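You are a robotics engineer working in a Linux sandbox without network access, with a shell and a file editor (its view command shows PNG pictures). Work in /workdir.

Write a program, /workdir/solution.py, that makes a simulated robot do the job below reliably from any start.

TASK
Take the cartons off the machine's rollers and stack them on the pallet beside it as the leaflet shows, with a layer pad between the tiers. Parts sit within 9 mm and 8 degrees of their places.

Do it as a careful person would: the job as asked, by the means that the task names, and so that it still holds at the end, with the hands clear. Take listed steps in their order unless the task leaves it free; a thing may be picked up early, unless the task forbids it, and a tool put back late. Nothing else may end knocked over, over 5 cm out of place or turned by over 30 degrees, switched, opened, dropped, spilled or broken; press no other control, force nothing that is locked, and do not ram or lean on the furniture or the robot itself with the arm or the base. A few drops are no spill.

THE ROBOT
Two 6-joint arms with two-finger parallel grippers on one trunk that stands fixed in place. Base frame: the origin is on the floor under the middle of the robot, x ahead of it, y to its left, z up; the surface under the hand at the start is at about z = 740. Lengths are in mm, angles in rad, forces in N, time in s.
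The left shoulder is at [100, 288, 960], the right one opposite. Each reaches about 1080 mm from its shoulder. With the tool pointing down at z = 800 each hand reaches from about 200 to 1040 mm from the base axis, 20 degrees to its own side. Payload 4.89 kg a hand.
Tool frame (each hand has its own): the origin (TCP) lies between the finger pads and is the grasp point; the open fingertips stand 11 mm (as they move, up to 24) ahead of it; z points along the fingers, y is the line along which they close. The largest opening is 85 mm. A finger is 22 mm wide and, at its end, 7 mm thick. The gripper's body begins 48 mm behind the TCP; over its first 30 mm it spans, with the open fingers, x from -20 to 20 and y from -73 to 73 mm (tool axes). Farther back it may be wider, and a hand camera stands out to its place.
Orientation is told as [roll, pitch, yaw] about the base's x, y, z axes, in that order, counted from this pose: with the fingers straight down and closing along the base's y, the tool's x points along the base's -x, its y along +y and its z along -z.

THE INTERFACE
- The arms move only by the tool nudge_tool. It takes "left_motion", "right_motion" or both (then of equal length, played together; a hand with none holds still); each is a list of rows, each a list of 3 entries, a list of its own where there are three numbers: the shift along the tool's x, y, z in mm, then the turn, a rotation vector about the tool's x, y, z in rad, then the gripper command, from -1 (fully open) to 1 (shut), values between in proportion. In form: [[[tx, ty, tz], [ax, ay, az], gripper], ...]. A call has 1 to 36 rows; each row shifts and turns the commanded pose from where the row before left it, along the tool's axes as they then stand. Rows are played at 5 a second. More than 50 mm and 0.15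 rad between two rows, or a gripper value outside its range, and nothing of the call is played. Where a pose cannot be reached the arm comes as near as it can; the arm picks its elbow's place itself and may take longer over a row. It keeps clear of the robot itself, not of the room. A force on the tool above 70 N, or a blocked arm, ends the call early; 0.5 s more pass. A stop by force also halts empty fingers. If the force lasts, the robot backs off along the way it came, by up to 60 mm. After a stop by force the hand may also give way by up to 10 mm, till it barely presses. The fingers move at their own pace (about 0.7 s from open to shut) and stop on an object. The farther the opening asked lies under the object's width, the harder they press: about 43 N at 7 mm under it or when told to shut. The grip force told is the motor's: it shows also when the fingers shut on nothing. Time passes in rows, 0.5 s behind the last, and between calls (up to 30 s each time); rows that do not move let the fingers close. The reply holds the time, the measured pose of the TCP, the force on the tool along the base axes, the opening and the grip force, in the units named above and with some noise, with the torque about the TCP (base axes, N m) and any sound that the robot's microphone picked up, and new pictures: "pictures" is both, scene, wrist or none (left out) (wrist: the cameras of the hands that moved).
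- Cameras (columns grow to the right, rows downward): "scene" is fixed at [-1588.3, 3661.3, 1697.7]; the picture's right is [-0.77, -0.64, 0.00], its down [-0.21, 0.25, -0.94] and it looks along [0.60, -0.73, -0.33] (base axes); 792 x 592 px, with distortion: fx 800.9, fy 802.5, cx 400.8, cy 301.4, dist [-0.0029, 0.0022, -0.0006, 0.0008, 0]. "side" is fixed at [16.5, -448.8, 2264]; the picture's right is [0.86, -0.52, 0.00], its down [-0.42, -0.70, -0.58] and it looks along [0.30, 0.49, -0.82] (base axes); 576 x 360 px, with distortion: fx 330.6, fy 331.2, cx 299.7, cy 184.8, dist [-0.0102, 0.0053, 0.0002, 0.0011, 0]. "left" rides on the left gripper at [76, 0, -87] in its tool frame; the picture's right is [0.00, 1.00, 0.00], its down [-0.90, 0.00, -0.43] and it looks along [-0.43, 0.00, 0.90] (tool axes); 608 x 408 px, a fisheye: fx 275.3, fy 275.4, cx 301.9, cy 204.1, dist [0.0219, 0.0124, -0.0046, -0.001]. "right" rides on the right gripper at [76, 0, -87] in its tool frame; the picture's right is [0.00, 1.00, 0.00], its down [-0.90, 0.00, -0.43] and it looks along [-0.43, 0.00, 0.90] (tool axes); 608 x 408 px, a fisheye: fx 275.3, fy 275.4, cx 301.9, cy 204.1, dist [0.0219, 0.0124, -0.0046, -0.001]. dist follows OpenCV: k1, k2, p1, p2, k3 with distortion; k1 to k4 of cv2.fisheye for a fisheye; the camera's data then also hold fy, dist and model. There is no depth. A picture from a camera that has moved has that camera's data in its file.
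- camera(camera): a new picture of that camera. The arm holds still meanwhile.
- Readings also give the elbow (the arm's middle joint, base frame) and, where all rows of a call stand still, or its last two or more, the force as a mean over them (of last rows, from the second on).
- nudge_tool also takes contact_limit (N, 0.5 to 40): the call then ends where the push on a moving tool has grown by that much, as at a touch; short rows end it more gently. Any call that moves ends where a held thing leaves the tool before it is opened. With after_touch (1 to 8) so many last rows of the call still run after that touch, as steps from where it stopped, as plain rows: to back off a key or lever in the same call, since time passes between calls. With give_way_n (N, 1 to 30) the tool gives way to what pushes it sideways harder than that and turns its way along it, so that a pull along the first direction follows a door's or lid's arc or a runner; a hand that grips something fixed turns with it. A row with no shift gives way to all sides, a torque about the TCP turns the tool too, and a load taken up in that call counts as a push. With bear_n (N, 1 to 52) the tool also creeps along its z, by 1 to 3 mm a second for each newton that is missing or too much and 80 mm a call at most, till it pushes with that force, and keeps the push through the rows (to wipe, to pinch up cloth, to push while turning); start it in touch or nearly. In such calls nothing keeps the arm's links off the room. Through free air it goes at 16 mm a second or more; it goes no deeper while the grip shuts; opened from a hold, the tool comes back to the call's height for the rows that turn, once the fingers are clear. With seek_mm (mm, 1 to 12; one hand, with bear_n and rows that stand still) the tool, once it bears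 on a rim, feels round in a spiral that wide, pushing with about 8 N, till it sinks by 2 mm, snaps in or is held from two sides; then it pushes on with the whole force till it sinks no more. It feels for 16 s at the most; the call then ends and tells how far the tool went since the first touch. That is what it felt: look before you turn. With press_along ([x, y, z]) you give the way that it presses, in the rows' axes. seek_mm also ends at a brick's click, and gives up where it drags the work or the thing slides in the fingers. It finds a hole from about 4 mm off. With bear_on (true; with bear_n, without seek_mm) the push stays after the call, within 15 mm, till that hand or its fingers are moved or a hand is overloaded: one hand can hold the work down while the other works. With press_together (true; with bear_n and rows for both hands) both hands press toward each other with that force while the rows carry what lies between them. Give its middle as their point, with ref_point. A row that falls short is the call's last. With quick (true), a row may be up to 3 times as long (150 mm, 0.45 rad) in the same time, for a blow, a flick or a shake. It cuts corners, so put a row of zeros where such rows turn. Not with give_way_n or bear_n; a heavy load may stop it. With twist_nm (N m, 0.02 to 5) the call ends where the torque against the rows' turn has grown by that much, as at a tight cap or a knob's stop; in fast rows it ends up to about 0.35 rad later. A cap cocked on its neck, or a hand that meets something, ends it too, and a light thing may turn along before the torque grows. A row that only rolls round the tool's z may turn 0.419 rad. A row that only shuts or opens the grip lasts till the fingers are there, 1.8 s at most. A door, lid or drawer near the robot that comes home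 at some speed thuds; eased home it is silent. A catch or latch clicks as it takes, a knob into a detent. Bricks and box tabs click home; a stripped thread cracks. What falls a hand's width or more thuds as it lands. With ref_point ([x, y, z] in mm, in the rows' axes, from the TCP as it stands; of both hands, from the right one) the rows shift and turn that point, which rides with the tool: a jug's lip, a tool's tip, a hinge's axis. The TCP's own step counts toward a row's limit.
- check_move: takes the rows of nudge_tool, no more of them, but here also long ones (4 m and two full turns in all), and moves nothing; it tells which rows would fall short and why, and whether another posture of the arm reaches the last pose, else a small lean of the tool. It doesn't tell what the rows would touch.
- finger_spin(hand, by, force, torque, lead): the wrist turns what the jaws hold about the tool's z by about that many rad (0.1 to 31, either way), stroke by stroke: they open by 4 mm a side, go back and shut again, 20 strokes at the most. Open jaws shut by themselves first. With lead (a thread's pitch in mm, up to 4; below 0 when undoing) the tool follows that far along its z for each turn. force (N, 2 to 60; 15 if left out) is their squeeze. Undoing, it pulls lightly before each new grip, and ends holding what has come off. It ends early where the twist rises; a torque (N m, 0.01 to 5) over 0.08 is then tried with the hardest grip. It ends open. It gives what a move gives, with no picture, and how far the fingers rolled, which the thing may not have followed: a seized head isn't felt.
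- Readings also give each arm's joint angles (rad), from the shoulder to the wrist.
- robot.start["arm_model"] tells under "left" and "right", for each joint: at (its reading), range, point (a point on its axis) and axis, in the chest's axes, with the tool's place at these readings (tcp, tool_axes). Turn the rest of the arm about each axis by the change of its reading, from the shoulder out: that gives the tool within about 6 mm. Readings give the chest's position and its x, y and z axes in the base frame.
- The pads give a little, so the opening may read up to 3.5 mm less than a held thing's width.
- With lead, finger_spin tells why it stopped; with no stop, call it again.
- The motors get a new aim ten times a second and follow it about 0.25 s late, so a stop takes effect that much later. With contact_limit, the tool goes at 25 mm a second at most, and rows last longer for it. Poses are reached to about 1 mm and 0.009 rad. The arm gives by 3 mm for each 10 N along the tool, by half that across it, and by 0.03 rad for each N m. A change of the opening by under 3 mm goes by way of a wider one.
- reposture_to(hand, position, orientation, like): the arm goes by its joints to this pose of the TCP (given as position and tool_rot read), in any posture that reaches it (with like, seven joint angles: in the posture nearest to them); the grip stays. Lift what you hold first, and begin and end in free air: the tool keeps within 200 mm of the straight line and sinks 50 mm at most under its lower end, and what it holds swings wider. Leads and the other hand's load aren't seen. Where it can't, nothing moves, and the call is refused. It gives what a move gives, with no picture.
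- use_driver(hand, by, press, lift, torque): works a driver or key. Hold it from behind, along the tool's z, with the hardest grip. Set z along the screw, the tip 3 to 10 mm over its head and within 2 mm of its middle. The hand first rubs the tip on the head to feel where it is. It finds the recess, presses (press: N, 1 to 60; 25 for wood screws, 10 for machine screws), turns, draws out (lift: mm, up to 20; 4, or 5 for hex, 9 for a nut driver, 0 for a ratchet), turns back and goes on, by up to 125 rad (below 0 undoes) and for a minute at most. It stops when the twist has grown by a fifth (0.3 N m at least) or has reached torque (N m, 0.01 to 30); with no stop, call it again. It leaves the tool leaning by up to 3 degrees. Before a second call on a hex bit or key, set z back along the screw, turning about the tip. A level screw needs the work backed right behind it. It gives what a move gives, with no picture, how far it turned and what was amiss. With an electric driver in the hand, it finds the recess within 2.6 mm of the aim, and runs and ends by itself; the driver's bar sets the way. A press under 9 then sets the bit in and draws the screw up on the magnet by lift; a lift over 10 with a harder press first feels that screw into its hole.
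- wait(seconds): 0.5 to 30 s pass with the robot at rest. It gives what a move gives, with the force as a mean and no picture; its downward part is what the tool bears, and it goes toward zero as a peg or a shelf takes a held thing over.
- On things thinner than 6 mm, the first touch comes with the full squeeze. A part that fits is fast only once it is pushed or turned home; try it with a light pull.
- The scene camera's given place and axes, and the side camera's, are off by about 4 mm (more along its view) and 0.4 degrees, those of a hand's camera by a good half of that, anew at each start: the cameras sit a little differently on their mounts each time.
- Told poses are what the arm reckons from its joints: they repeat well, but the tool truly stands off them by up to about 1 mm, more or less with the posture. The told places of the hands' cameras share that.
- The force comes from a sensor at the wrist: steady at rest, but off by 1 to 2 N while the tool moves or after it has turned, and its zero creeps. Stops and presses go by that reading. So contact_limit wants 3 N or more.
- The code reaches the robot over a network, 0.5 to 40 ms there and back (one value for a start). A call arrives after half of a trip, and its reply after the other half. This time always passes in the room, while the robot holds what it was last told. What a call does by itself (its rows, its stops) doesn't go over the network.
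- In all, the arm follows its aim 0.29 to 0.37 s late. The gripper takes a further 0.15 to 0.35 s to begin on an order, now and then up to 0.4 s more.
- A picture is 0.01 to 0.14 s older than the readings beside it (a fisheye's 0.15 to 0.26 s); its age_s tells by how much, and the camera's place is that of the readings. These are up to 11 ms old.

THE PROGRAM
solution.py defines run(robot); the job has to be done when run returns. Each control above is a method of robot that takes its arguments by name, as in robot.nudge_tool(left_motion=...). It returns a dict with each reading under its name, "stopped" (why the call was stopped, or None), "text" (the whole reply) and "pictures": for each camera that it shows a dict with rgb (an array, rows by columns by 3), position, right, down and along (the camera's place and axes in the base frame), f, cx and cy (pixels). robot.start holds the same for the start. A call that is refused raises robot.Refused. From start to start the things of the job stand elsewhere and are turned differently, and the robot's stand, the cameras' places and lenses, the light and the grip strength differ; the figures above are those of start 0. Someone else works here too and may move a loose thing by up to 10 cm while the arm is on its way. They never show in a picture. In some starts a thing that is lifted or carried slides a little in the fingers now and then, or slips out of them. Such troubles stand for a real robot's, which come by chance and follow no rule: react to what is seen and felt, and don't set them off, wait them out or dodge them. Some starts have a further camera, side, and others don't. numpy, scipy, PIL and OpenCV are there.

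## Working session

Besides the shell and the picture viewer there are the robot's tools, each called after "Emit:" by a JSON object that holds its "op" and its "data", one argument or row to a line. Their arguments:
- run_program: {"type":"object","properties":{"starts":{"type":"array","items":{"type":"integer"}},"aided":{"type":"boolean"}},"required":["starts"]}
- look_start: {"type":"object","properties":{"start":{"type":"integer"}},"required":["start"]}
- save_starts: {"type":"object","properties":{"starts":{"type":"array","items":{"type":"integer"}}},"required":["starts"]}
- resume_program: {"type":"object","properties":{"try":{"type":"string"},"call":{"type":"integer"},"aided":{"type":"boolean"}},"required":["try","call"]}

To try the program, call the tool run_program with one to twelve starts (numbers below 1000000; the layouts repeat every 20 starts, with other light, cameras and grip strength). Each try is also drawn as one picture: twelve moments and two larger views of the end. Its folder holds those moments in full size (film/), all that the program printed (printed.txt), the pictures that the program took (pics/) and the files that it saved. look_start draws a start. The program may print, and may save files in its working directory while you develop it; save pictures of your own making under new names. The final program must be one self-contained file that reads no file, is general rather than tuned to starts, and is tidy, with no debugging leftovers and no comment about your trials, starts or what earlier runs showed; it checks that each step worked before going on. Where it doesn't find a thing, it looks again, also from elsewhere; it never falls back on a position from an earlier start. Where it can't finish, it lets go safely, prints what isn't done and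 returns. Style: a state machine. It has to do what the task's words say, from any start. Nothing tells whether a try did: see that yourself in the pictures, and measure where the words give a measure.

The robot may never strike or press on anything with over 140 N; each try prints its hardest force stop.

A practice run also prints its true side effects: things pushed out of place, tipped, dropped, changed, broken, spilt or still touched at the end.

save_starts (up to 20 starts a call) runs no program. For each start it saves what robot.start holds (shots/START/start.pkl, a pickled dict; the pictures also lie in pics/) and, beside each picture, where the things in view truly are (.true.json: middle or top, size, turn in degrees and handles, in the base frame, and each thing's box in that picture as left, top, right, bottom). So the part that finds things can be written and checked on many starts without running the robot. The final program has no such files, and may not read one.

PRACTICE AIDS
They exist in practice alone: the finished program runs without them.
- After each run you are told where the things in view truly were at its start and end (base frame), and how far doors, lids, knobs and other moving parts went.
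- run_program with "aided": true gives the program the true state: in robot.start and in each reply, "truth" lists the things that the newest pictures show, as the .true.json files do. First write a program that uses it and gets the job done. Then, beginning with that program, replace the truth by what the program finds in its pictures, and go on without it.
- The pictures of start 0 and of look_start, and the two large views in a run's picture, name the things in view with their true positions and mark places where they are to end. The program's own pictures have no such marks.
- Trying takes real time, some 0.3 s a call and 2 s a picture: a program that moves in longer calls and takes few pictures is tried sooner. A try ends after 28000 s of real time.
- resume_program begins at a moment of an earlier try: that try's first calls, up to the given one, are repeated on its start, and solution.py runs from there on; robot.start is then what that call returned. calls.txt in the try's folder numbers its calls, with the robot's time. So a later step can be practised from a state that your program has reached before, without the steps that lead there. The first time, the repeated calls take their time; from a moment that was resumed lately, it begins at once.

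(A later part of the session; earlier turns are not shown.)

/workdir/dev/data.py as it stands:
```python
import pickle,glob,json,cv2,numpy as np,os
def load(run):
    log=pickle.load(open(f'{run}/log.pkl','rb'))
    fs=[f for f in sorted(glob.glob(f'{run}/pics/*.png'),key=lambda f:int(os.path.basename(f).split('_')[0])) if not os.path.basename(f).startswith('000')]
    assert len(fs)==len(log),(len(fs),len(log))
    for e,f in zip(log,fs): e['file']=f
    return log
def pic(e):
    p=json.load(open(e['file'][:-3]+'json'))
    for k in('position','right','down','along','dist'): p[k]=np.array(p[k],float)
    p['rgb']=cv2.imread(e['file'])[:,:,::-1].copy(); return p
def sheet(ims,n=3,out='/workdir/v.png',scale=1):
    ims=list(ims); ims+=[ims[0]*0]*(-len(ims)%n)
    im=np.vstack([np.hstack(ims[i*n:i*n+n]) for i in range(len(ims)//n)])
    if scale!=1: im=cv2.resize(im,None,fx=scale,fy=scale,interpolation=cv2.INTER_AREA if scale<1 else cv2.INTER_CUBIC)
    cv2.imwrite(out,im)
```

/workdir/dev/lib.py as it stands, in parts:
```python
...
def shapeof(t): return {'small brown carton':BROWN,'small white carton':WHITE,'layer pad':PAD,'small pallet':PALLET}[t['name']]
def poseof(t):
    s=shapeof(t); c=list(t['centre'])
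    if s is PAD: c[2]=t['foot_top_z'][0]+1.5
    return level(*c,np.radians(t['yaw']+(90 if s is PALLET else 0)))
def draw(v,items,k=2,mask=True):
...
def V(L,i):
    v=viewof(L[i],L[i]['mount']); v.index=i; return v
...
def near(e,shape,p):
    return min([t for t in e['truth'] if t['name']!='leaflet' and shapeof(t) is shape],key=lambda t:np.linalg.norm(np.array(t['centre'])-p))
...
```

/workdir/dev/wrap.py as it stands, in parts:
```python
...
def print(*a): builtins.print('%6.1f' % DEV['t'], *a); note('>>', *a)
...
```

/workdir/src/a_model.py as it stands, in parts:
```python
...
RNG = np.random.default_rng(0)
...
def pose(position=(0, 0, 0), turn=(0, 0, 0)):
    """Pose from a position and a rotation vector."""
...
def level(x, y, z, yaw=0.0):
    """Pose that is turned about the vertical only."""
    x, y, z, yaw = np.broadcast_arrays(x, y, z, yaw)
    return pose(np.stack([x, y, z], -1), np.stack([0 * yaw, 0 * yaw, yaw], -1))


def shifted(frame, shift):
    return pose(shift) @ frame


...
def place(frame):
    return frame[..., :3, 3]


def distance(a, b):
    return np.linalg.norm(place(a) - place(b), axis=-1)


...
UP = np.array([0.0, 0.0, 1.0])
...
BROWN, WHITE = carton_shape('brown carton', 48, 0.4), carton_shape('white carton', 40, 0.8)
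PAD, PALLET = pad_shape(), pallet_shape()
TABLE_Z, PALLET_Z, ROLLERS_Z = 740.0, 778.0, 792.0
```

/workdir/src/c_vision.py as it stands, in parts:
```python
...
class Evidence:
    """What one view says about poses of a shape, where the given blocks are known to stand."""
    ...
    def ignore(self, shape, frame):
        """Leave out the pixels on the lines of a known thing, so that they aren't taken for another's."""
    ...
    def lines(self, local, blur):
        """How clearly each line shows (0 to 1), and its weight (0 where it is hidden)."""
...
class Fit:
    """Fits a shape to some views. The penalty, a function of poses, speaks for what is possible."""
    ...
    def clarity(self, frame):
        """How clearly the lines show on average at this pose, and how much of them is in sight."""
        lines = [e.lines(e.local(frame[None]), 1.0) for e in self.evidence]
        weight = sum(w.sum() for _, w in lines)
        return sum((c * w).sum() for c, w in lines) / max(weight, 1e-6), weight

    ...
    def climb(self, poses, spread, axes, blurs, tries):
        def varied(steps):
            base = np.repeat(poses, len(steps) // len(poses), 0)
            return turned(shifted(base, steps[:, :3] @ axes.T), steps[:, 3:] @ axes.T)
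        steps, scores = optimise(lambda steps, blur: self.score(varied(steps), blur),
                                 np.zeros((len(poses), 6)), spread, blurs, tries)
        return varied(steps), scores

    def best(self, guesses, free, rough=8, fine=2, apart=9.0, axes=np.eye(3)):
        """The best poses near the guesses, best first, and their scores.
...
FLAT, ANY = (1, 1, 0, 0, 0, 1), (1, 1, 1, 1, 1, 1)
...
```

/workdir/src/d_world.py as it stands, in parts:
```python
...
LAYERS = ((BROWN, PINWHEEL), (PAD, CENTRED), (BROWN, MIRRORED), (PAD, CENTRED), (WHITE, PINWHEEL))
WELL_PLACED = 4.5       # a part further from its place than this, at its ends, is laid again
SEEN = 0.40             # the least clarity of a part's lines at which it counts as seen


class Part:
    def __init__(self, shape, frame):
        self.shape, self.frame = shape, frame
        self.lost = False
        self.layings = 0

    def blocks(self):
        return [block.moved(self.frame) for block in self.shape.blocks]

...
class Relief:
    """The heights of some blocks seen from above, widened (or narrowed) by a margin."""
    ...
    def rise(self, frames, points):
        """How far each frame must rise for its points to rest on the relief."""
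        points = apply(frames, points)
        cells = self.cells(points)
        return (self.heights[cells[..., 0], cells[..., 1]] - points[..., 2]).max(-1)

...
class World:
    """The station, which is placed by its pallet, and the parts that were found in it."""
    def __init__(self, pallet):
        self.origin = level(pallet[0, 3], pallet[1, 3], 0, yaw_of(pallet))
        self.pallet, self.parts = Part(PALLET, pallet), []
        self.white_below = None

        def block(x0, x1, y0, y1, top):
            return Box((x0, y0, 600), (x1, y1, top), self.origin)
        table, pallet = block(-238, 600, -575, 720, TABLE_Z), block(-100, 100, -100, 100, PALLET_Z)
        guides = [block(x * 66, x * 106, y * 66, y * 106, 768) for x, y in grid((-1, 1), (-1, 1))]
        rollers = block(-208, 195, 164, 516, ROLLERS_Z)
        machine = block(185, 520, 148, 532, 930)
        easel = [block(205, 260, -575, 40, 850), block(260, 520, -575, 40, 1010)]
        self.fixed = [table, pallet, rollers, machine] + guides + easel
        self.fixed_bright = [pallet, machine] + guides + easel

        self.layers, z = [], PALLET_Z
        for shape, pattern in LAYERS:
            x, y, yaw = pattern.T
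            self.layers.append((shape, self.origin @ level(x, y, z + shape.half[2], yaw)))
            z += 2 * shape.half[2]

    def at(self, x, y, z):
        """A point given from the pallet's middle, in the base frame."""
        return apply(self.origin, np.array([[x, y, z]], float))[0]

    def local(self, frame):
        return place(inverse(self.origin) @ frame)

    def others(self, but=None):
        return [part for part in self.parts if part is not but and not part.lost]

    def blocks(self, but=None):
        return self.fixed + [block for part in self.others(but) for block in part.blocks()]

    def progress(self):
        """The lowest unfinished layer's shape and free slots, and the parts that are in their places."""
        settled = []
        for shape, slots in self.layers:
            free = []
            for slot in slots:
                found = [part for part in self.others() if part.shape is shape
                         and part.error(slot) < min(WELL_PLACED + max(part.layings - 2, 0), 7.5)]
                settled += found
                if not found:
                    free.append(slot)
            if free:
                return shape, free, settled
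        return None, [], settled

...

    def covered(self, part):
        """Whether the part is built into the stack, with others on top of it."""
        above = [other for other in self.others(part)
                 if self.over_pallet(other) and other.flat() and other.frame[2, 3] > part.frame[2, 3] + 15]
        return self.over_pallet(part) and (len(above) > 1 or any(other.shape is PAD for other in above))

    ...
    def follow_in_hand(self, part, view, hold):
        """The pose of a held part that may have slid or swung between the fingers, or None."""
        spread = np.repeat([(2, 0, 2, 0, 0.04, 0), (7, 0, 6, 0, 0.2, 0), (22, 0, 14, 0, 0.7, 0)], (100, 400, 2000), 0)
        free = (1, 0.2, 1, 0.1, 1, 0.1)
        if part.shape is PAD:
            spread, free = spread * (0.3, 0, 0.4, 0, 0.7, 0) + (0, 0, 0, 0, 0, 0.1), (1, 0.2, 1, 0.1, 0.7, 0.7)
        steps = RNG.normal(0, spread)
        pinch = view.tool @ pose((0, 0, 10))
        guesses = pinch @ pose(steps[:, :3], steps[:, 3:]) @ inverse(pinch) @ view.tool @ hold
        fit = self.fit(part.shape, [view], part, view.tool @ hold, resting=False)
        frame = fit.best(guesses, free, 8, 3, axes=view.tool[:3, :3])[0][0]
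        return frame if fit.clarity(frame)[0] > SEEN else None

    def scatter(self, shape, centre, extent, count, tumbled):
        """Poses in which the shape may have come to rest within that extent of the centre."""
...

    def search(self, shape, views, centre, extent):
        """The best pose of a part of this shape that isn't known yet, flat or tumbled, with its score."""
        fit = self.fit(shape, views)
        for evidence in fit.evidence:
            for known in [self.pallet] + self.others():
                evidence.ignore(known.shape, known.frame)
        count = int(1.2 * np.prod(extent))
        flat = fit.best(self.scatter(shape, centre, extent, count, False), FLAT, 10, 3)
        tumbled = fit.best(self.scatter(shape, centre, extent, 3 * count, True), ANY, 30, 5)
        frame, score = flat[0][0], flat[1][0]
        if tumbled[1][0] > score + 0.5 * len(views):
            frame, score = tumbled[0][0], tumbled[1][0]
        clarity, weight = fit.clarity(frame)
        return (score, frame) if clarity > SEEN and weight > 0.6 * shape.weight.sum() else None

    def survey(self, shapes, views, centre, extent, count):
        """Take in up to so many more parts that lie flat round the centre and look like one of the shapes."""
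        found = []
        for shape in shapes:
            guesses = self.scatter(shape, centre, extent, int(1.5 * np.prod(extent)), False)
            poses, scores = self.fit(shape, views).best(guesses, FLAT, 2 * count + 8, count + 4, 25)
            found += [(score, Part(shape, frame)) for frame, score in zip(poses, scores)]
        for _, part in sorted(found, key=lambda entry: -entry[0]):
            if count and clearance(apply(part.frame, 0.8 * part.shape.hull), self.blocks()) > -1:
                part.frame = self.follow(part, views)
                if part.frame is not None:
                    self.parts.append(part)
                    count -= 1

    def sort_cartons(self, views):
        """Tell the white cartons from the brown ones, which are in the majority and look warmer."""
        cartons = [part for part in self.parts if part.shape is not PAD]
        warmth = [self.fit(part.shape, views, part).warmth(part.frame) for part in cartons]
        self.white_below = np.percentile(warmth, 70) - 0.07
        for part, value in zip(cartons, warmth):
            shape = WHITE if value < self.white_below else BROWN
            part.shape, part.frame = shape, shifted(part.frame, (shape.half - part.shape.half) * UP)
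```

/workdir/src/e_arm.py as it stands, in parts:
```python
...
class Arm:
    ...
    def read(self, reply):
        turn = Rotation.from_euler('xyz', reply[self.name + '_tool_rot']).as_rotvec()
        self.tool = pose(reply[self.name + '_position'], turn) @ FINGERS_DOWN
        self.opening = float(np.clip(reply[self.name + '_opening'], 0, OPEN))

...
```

View /workdir/v.png

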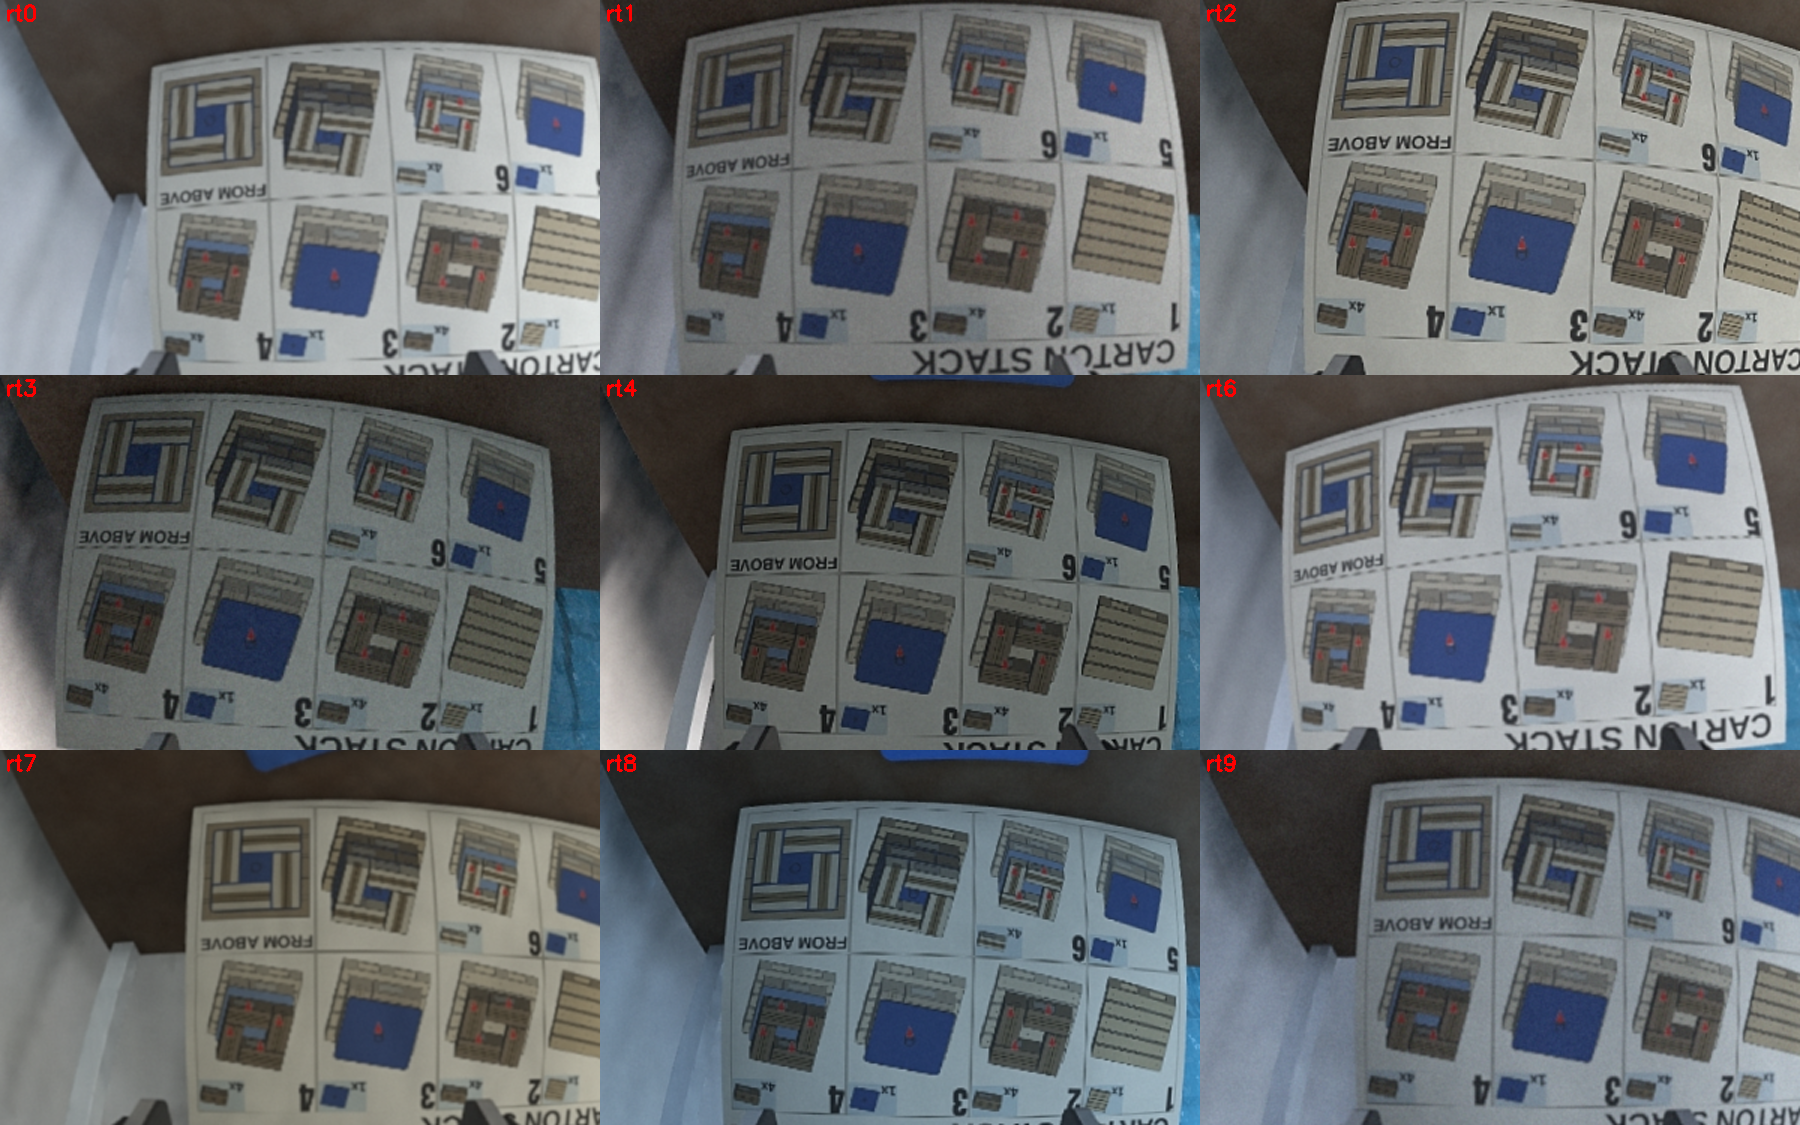

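```bash
cd /workdir && python3 - <<'E'
p='src/d_world.py'; s=open(p).read()
def rep(a,b):
    global s
    assert s.count(a)==1,(s.count(a),a); s=s.replace(a,b)
rep('''        self.layings = 0
''','''        self.layings = self.misses = 0
''')
rep('''        self.white_below = None
''','')
rep('''        rollers = block(-208, 195, 164, 516, ROLLERS_Z)
''','''        bed = [block(-201, 195, 163, 517, ROLLERS_Z), block(-202, -195, 163, 517, 804),
               block(-201, 195, 163, 170, 796), block(-201, 195, 510, 517, 796)]
''')
rep("self.fixed = [table, pallet, rollers, machine] + guides + easel","self.fixed = [table, pallet, machine] + bed + guides + easel")
rep('''                found = [part for part in self.others() if part.shape is shape
                         and part.error(slot) < min(WELL_PLACED + max(part.layings - 2, 0), 7.5)]
''','''                found = [part for part in self.others() if part.shape is shape and self.sits_in(part, slot)]
''')
rep('''    def progress(self):''','''    def sits_in(self, part, slot):
        """Whether the part may stay as it lies. One that is built on, or was often laid, is allowed more."""
        error = part.error(slot)
        return error < WELL_PLACED or (error < TOLERABLE and (part.layings > 2 or self.burdened(part)))

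    def progress(self):''')
rep('''SEEN = 0.40 ''','''TOLERABLE = 7.0
SEEN = 0.40 ''')
rep('''    def covered(self, part):''','''    def burdened(self, part):
        """Whether another part lies on this one."""
        top = Relief(part.blocks(), -5)
        return any(other.frame[2, 3] > part.frame[2, 3] + 5 and top.rise(other.frame, other.shape.hull) > -60
                   for other in self.others(part))

    def covered(self, part):''')
rep('''        frame = fit.best(guesses, free, 8, 3, axes=view.tool[:3, :3])[0][0]
        return frame if fit.clarity(frame)[0] > SEEN else None
''','''        near, far = (fit.best(some, free, rough, fine, axes=view.tool[:3, :3])
                     for some, rough, fine in ((guesses[:100], 1, 1), (guesses, 8, 3)))
        frame = (near if near[1][0] >= far[1][0] else far)[0][0]
        return frame if fit.clarity(frame)[0] > SEEN else None
''')
a=s.index("    def search(self"); b=s.index("    def survey(self")
s=s[:a]+'''    def fresh_fit(self, shape, views):
        """A fit that leaves out the lines of the known things which might be taken for this shape's."""
        fit = self.fit(shape, views)
        for known in [self.pallet] + self.others():
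            if (known.shape is PAD) == (shape is PAD):
                for evidence in fit.evidence:
                    evidence.ignore(known.shape, known.frame)
        return fit

    def search(self, shape, views, centre, extent):
        """The part of this shape, flat or tumbled, that shows best and isn't known yet, with its score; or None.

        A carton comes back as one of the other colour if that fits clearly better.
        """
        fit = self.fresh_fit(shape, views)
        count = int(1.2 * np.prod(extent))
        flat = fit.best(self.scatter(shape, centre, extent, count, False), FLAT, 10, 3)
        tumbled = fit.best(self.scatter(shape, centre, extent, 3 * count, True), ANY, 30, 5)
        frame, score = (found[0] for found in (tumbled if tumbled[1][0] > flat[1][0] + len(views) else flat))
        if fit.clarity(frame)[0] < SEEN or score < FOUND * len(views):
            return None
        if shape is not PAD:
            other = WHITE if shape is BROWN else BROWN
            frames, scores = self.fresh_fit(other, views).best(frame @ level(0, 0, (-4, 4), 0), ANY, 2, 1, 5)
            if scores[0] > 1.2 * score:
                return scores[0], Part(other, frames[0])
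        return score, Part(shape, frame)

'''+s[b:]
rep('''SEEN = 0.40             # the least clarity of a part's lines at which it counts as seen
''','''SEEN = 0.40             # the least clarity of a part's lines at which it counts as seen
FOUND = 2.0             # the least score for each view at which a search counts as successful
''')
a=s.index("    def sort_cartons")
s=s[:a]+'''    def sort_cartons(self, views):
        """Tell the white cartons from the brown ones, which are in the majority and look warmer."""
        cartons = [part for part in self.parts if part.shape is not PAD]
        warmth = np.array([self.fit(part.shape, views, part).warmth(part.frame) for part in cartons])
        whites = np.clip((warmth < np.percentile(warmth, 70) - 0.07).sum(), len(cartons) - NEEDED[BROWN], NEEDED[WHITE])
        for part, rank in zip(cartons, warmth.argsort().argsort()):
            shape = WHITE if rank < whites else BROWN
            part.shape, part.frame = shape, shifted(part.frame, (shape.half - part.shape.half) * UP)


'''
rep('''WELL_PLACED = 4.5 ''','''NEEDED = {BROWN: 8, WHITE: 4, PAD: 2}
WELL_PLACED = 4.5 ''')
open(p,'w').write(s)
E
sed -i 's/ W.white_below=e\[.white.\]//; s/W=World(e\[.pallet.\]);$/W=World(e["pallet"])/' dev/lib.py
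cat > dev/bench_survey.py <<'E'
exec(open('/workdir/dev/lib.py').read())
for r in sys.argv[1:]:
    L=load(r); S=[i for i,e in enumerate(L) if e['tag']=='SURVEY']; e=L[S[-1]+1]; W=World(e['pallet']); t0=time.time()
    W.survey([PAD],[V(L,i) for i in S[4:6]],W.at(-20,-330,0),(180,170),2)
    vs=[V(L,i) for i in S[10:14]]
    W.survey([BROWN,WHITE],vs,W.at(-20,340,0),(160,165),12); geo=[p.shape for p in W.parts]; W.sort_cartons(vs)
    truth=dict(truth=sum((L[i]['truth'] or [] for i in S),[]))
    if not truth['truth']: print(r,len(W.parts),'geo agrees',sum(g is p.shape for g,p in zip(geo,W.parts))); continue
    err=[p.error(poseof(near(truth,p.shape,place(p.frame)))) for p in W.parts]
    print(r,len(W.parts),'geo agrees',sum(g is p.shape for g,p in zip(geo,W.parts)),np.array(err),'%.0fs'%(time.time()-t0))
E
cat > dev/bench_search.py <<'E'
exec(open('/workdir/dev/lib.py').read())
FOUND=-9; SEEN=0
for r in sys.argv[1:]:
    L=load(r); S=[i for i,e in enumerate(L) if e['tag']=='SEARCH']; groups=[S[k:k+4] for k in range(0,len(S),4)]; seen=set()
    for g in groups:
        e=L[g[1]]; key=tuple(np.round(e['p'][:2]/40))
        if key in seen or len(g)<4: continue
        seen.add(key); vs=[V(L,i) for i in g]; W=World(e['pallet']); T=[]
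        for i in g:
            for t in L[i]['truth']:
                if t['name'] not in('leaflet','small pallet') and t['tilt']<3 and all(distance(poseof(t),p.frame)>5 for p in W.parts): W.parts.append(Part(shapeof(t),poseof(t)))
        if not W.parts: continue
        c=np.mean([L[i]['p'] for i in g],0); out=[]
        for shape in (BROWN,PAD):
            f=W.search(shape,vs,c,(135,135)); out.append('none-%s %.1f/%.2f'%(shape.name[:3],f[0],W.fresh_fit(f[1].shape,vs).clarity(f[1].frame)[0]) if f else 'none')
        for shape in (BROWN,WHITE,PAD):
            ps=[p for p in W.parts if p.shape is shape and np.abs(place(p.frame)-c)[:2].max()<120 and not W.burdened(p)]
            if not ps: continue
            p=ps[RNG.integers(len(ps))]; p.lost=True; t0=time.time(); f=W.search(shape,vs,c,(135,135))
            out.append('%s>%s %.1f/%.2f e%.1f'%(shape.name[:3],f[1].shape.name[:3],f[0],W.fresh_fit(f[1].shape,vs).clarity(f[1].frame)[0],p.error(f[1].frame)) if f else 'MISS')
            if shape is not PAD:
                f=W.search(WHITE if shape is BROWN else BROWN,vs,c,(135,135)); out.append('(as other: %s %.1f)'%(f[1].shape.name[:3],f[0]) if f else '(none)')
            p.lost=False
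        print(r[-3:],g[0],W.local(pose(c))[:2],' | '.join(out),flush=True)
E
export OMP_NUM_THREADS=1 OPENBLAS_NUM_THREADS=1; (timeout 550 python3 dev/bench_search.py runs/011_start10{0,5} > /tmp/a.txt 2>&1 & (python3 dev/bench_survey.py runs/011_start10{0,4,5,9}; timeout 450 python3 dev/bench_search.py runs/011_start10{4,9}) > /tmp/b.txt 2>&1; wait); cat /tmp/a.txt /tmp/b.txt
```

```text
100 17 [  2.9 340.1] none-bro 0.8/0.38 | none-pad 0.2/0.36 | bro>bro 34.8/0.59 e1.2 | (as other: whi 32.4) | whi>whi 51.6/0.66 e1.6 | (as other: whi 51.7)
100 55 [12.6 -6.5] none-bro 3.4/0.29 | none-pad 2.5/0.35 | pad>pad 25.5/0.49 e1.1
100 59 [ 82.1 -18.7] none-bro 2.1/0.27 | none-pad 2.0/0.32 | pad>pad 22.9/0.49 e0.9
100 63 [-86.8  -0. ] none-bro -0.9/0.22 | none-pad 2.2/0.37 | pad>pad 23.5/0.47 e1.0
100 67 [ 57.2 134.1] none-bro 1.1/0.23 | none-pad 1.7/0.36 | whi>whi 41.6/0.66 e0.8 | (as other: whi 42.2)
100 71 [  94.4 -212.4] none-bro 2.0/0.23 | none-pad 1.8/0.33 | pad>pad 23.0/0.49 e0.6
100 75 [-92.8 190.6] none-bro 3.3/0.32 | none-pad 0.7/0.52 | whi>whi 69.2/0.70 e0.6 | (as other: whi 69.8)
100 79 [ -87.3 -210.1] none-bro 1.3/0.21 | none-pad 0.4/0.62
100 83 [  6.  155.8] none-bro 3.0/0.30 | none-pad -2.8/0.14 | whi>whi 51.4/0.67 e0.5 | (as other: whi 51.5)
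100 87 [-105.   269.2] none-bro 5.2/0.34 | none-pad 0.9/0.35 | bro>bro 35.4/0.62 e0.3 | (as other: whi 34.8) | whi>whi 45.5/0.66 e0.6 | (as other: whi 46.4)
100 91 [  98.5 -418.6] none-bro 2.9/0.26 | none-pad 0.1/0.45
100 95 [ -87.2 -420.2] none-bro 1.2/0.23 | none-pad 0.0/0.00
100 99 [-12.6 212.6] none-bro 4.8/0.40 | none-pad 0.9/0.53 | whi>whi 45.4/0.68 e0.9 | (as other: whi 45.6)
100 103 [-115.   301.4] none-bro 5.8/0.43 | none-pad 0.6/0.55 | bro>bro 37.0/0.65 e0.4 | (as other: whi 35.3) | whi>whi 44.5/0.65 e0.7 | (as other: whi 45.1)
100 107 [-11.3 -41.8] none-bro 3.0/0.26 | none-pad 2.7/0.37 | pad>pad 21.6/0.47 e1.4
100 119 [ -94.7 -174.4] none-bro 3.7/0.23 | none-pad -2.8/0.17
100 123 [  48.7 -103.2] none-bro 4.6/0.28 | none-pad 1.4/0.38 | pad>pad 15.1/0.47 e0.9
105 17 [  3. 340.] none-bro 1.1/0.30 | none-pad 0.6/0.45 | bro>bro 39.4/0.65 e1.3 | (as other: whi 37.7) | whi>whi 56.9/0.70 e1.7 | (as other: whi 56.9)
105 28 [102.  223.8] none-bro 1.0/0.31 | none-pad 1.0/0.39 | bro>bro 38.8/0.56 e0.5 | (as other: whi 42.0) | whi>whi 48.6/0.63 e0.9 | (as other: whi 57.0)
runs/011_start100 14 geo agrees 14 [0.8 0.4 1.1 1.4 0.9 1.8 1.2 0.9 1.7 1.3 1.  0.8 0.8 1.5] 10s
runs/011_start104 12 geo agrees 12 [1.4 1.6 0.9 1.8 0.9 1.  1.5 0.6 1.4 0.9 0.6 2.5] 11s
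runs/011_start105 12 geo agrees 12 [0.9 1.6 0.9 0.9 0.8 1.1 0.8 0.8 0.9 1.3 1.  0.8] 10s
runs/011_start109 14 geo agrees 14 [0.9 2.  1.  1.  0.5 1.  0.9 0.4 1.  0.7 0.7 0.7 1.  0.9] 10s
104 17 [ -0.5 341.5] none-bro 1.1/0.29 | none-pad 0.2/0.34 | bro>bro 31.1/0.57 e1.9 | (as other: whi 29.9) | whi>whi 43.5/0.59 e2.3 | (as other: whi 43.6)
104 28 [ 56.2 232.9] none-bro 2.7/0.34 | none-pad 0.5/0.46 | bro>bro 30.4/0.47 e1.7 | (as other: bro 28.1) | whi>whi 37.0/0.53 e1.3 | (as other: whi 37.1)
104 97 [ 74.5 228.8] none-bro 1.4/0.31 | none-pad 0.4/0.37 | bro>bro 30.1/0.48 e1.9 | (as other: bro 29.9) | whi>whi 35.5/0.52 e1.8 | (as other: whi 35.6)
104 132 [ -3.5 297.9] none-bro 0.3/0.28 | none-pad 0.3/0.48 | bro>bro 33.9/0.57 e1.9 | (as other: bro 33.8) | whi>whi 43.5/0.55 e1.6 | (as other: whi 43.5)
104 148 [-113.   382.9] none-bro 3.1/0.31 | none-pad 0.4/0.32 | bro>bro 30.3/0.54 e1.7 | (as other: bro 30.4) | whi>whi 43.9/0.58 e1.6 | (as other: whi 44.0)
104 221 [-113.   393.1] none-bro 7.4/0.42 | none-pad 0.3/0.36 | bro>bro 25.2/0.47 e1.6 | (as other: bro 32.7) | whi>whi 40.2/0.55 e1.1 | (as other: whi 21.0)
109 17 [  3.  340.1] none-bro 1.4/0.36 | none-pad 0.5/0.42 | bro>bro 36.0/0.59 e0.8 | (as other: whi 30.5) | whi>whi 49.1/0.63 e1.2 | (as other: whi 49.2)
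109 26 [ 69.1 243.2] none-bro 1.5/0.42 | none-pad 0.7/0.46 | bro>bro 31.5/0.62 e0.8 | (as other: bro 32.0) | whi>whi 50.0/0.67 e0.7 | (as other: whi 50.1)
109 30 [110.  235.8] none-bro 0.8/0.32 | none-pad 0.9/0.48 | bro>bro 24.3/0.53 e0.6 | (as other: bro 25.9) | whi>whi 35.6/0.62 e1.1 | (as other: whi 35.7)
109 38 [ 90.7 402.4] none-bro 0.9/0.29 | none-pad 0.6/0.46 | bro>bro 27.6/0.56 e1.6 | (as other: whi 24.9) | whi>whi 55.5/0.64 e1.2 | (as other: whi 55.1)
109 42 [64.2 57.6] none-bro 1.1/0.34 | none-pad 1.2/0.52
109 46 [-87.1 209.9] none-bro 2.2/0.35 | none-pad 0.8/0.51 | bro>bro 45.3/0.62 e0.9 | (as other: whi 45.8) | whi>whi 56.4/0.66 e1.0 | (as other: whi 56.4)
109 50 [-86.9 400.2] none-bro 2.7/0.43 | none-pad 1.0/0.54 | bro>bro 34.7/0.57 e0.3 | (as other: whi 35.0) | whi>whi 53.0/0.65 e0.8 | (as other: whi 53.3)
109 54 [-89.    5.7] none-bro 1.6/0.36 | none-pad 0.8/0.49
109 62 [-9.1 23.2] none-bro 0.8/0.30 | none-pad 1.1/0.53
109 72 [-2.3 54. ] none-bro 1.7/0.43 | none-pad 0.7/0.52
109 80 [-88.7   6. ] none-bro 1.2/0.35 | none-pad 1.0/0.59
109 93 [-117.   293.5] none-bro 2.1/0.35 | none-pad 0.9/0.36 | bro>bro 29.3/0.54 e1.0 | (as other: bro 15.4) | whi>whi 45.8/0.63 e1.1 | (as other: whi 48.5)
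109 117 [-86.8 590.1] none-bro 1.5/0.39 | none-pad 0.7/0.49
109 125 [ 98.9 588.5] none-bro 1.5/0.34 | none-pad 0.4/0.41
109 129 [-100.3 -126. ] none-bro 2.0/0.31 | none-pad 0.5/0.32
```

```bash
cd /workdir && cat > /tmp/t6.py <<'E'
exec(open('/workdir/dev/lib.py').read())
np.set_printoptions(precision=2)
for r in ('100','104','105','109'):
    L=load('runs/011_start'+r); W=World(L[20]['pallet'])
    ref={h:Fit(PALLET,[Evidence(V(L,i),PALLET) for i in g]).warmth(W.pallet.frame) for h,g in (('right',range(4)),('left',range(6,10)))}
    out={}
    for i,e in enumerate(L):
        if e['tag'] not in('SEARCH','SURVEY') or i>140: continue
        W.parts=[Part(shapeof(t),poseof(t)) for t in e['truth'] if t['name'] not in('leaflet','small pallet') and t['tilt']<3]
        v=V(L,i)
        for p in W.parts:
            if p.shape is PAD or np.linalg.norm((place(p.frame)-e['p'])[:2])>(170 if e['hand']=='left' else 450) or W.covered(p): continue
            w=W.fit(p.shape,[v],p).evidence[0].warmth(p.frame)
            if len(w)>4: out.setdefault((e['hand'],p.shape.name[:5]),[]).append(np.median(w)-ref[e['hand']])
    print(r,{k:round(float(v),2) for k,v in ref.items()})
    for k,v in sorted(out.items()): print('   ',k,len(v),np.percentile(v,(0,5,50,95,100)))
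for r in ('104','105'):
    L=load('runs/011_start'+r); W=World(L[20]['pallet']); vs=[V(L,i) for i in (4,5)]
    fit=W.fit(PAD,vs); P,S=fit.best(W.scatter(PAD,W.at(-20,-330,0),(180,170),45000,False),FLAT,12,6,25)
    for p,s in zip(P,S): print(r,W.local(p),s,fit.clarity(p))
E
OMP_NUM_THREADS=1 python3 /tmp/t6.py
```

```text
100 {'right': 0.15, 'left': 0.08}
    ('left', 'brown') 50 [0.04 0.05 0.05 0.06 0.06]
    ('left', 'white') 39 [-0.1  -0.1  -0.1  -0.09 -0.09]
    ('right', 'brown') 84 [-0.18  0.04  0.05  0.05  0.06]
    ('right', 'white') 100 [-0.18 -0.11 -0.1  -0.09 -0.05]
104 {'right': 0.24, 'left': 0.13}
    ('left', 'brown') 205 [0.03 0.05 0.05 0.06 0.06]
    ('left', 'white') 205 [-0.12 -0.12 -0.11 -0.1  -0.1 ]
    ('right', 'brown') 12 [0.04 0.04 0.04 0.05 0.05]
    ('right', 'white') 9 [-0.16 -0.15 -0.12 -0.11 -0.11]
105 {'right': 0.13, 'left': 0.17}
    ('left', 'brown') 55 [0.04 0.04 0.05 0.06 0.06]
    ('left', 'white') 34 [-0.15 -0.13 -0.12 -0.11 -0.11]
    ('right', 'brown') 11 [0.04 0.04 0.04 0.05 0.06]
    ('right', 'white') 8 [-0.12 -0.12 -0.11 -0.1  -0.1 ]
109 {'right': 0.07, 'left': 0.16}
    ('left', 'brown') 228 [-0.04  0.    0.04  0.04  0.05]
    ('left', 'white') 118 [-0.16 -0.13 -0.12 -0.11 -0.11]
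    ('right', 'brown') 11 [0.05 0.05 0.05 0.06 0.06]
    ('right', 'white') 8 [-0.11 -0.11 -0.1  -0.07 -0.07]
104 [ -86.04 -294.96  741.5 ] 7.937008231878281 (np.float64(0.44812538226445514), np.float64(28.5))
104 [ -83.13 -296.38  741.5 ] 4.391014765948057 (np.float64(0.3257922974617585), np.float64(28.75))
104 [ 123.73 -246.36  741.5 ] 2.36193256783834 (np.float64(0.2883146594372301), np.float64(25.258255124092102))
104 [ -85.39 -285.66  741.5 ] 2.1943417377769947 (np.float64(0.2753812295564434), np.float64(28.5))
104 [ -87.28 -320.23  741.5 ] 1.4237389243207872 (np.float64(0.2464482239692619), np.float64(28.5))
104 [  86.4  -246.09  741.5 ] 1.1739805701347756 (np.float64(0.25698551752229926), np.float64(35.6008505821228))
105 [ 105.6  -224.79  741.5 ] 8.464891958509325 (np.float64(0.4384840388471847), np.float64(34.50157958269119))
105 [-103.58 -237.    741.5 ] 6.795146692544222 (np.float64(0.4398152920332822), np.float64(27.5))
105 [ 107.94 -196.62  741.5 ] 2.429965308344305 (np.float64(0.2923278479109156), np.float64(34.45468193292618))
105 [-108.78 -202.68  741.5 ] 2.2772335931658745 (np.float64(0.3002105092460459), np.float64(27.5))
105 [ 103.62 -251.67  741.5 ] 2.001606933719108 (np.float64(0.28452807335609737), np.float64(35.23874896764755))
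105 [  76.31 -222.36  741.5 ] 1.4041795296126107 (np.float64(0.26536904280104595), np.float64(35.510535299777985))
```

```bash
cd /workdir && cat > /tmp/t7.py <<'E'
exec(open('/workdir/dev/lib.py').read())
np.set_printoptions(precision=2)
ims=[]
for r in ('104','105'):
    L=load('runs/011_start'+r); W=World(L[20]['pallet']); vs=[V(L,i) for i in (4,5)]
    ts=[t for t in L[4]['truth']+L[5]['truth'] if t['name']=='layer pad']
    for v in vs: ims.append(draw(v,[(PAD,poseof(t)) for t in ts],1.5))
sheet(ims,2)
for r,ii in (('104',(4,5)),('105',(4,5,49,50,51,52,53)),('100',(4,5,55,56)),('109',(4,5))):
    L=load('runs/011_start'+r); W=World(L[20]['pallet'])
    for i in ii:
        v=V(L,i); T=poseof(near(L[i],PAD,L[i]['p'])); fit=Fit(PAD,[Evidence(v,PAD)]); T=fit.climb(T[None],np.array([1,1,0,0,0,.01]),np.eye(3),(1,1,1,1),48)[0][0]
        e=fit.evidence[0]; out=[]
        for b in (0.8,1.5,2.2,3,4.5):
            c,w=e.lines(e.local(T[None]),b); out.append((c*w).sum()/w.sum())
        print(r,i,'%.0f'%distance(v.frame,T),np.array(out),w.sum())
E
OMP_NUM_THREADS=1 python3 /tmp/t7.py
```

```text
104 4 344 [0.45 0.45 0.56 0.68 0.74] 20.0
104 5 357 [0.45 0.45 0.55 0.68 0.75] 20.0
105 4 354 [0.45 0.45 0.55 0.68 0.75] 20.0
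105 5 360 [0.45 0.45 0.55 0.67 0.74] 20.0
105 49 210 [0.45 0.55 0.68 0.75 0.79] 17.25
105 50 140 [0.55 0.66 0.73 0.78 0.78] 14.0
105 51 140 [0.54 0.65 0.7  0.74 0.74] 14.0
105 52 220 [0.45 0.55 0.67 0.74 0.79] 17.5
105 53 211 [0.45 0.55 0.67 0.74 0.79] 17.5
100 4 351 [0.5  0.5  0.61 0.73 0.77] 20.0
100 5 355 [0.49 0.49 0.6  0.72 0.77] 20.0
100 55 232 [0.51 0.62 0.69 0.71 0.74] 20.0
100 56 238 [0.48 0.6  0.72 0.78 0.81] 20.0
109 4 336 [0.47 0.47 0.59 0.71 0.77] 20.0
109 5 344 [0.47 0.47 0.59 0.71 0.77] 20.0
```

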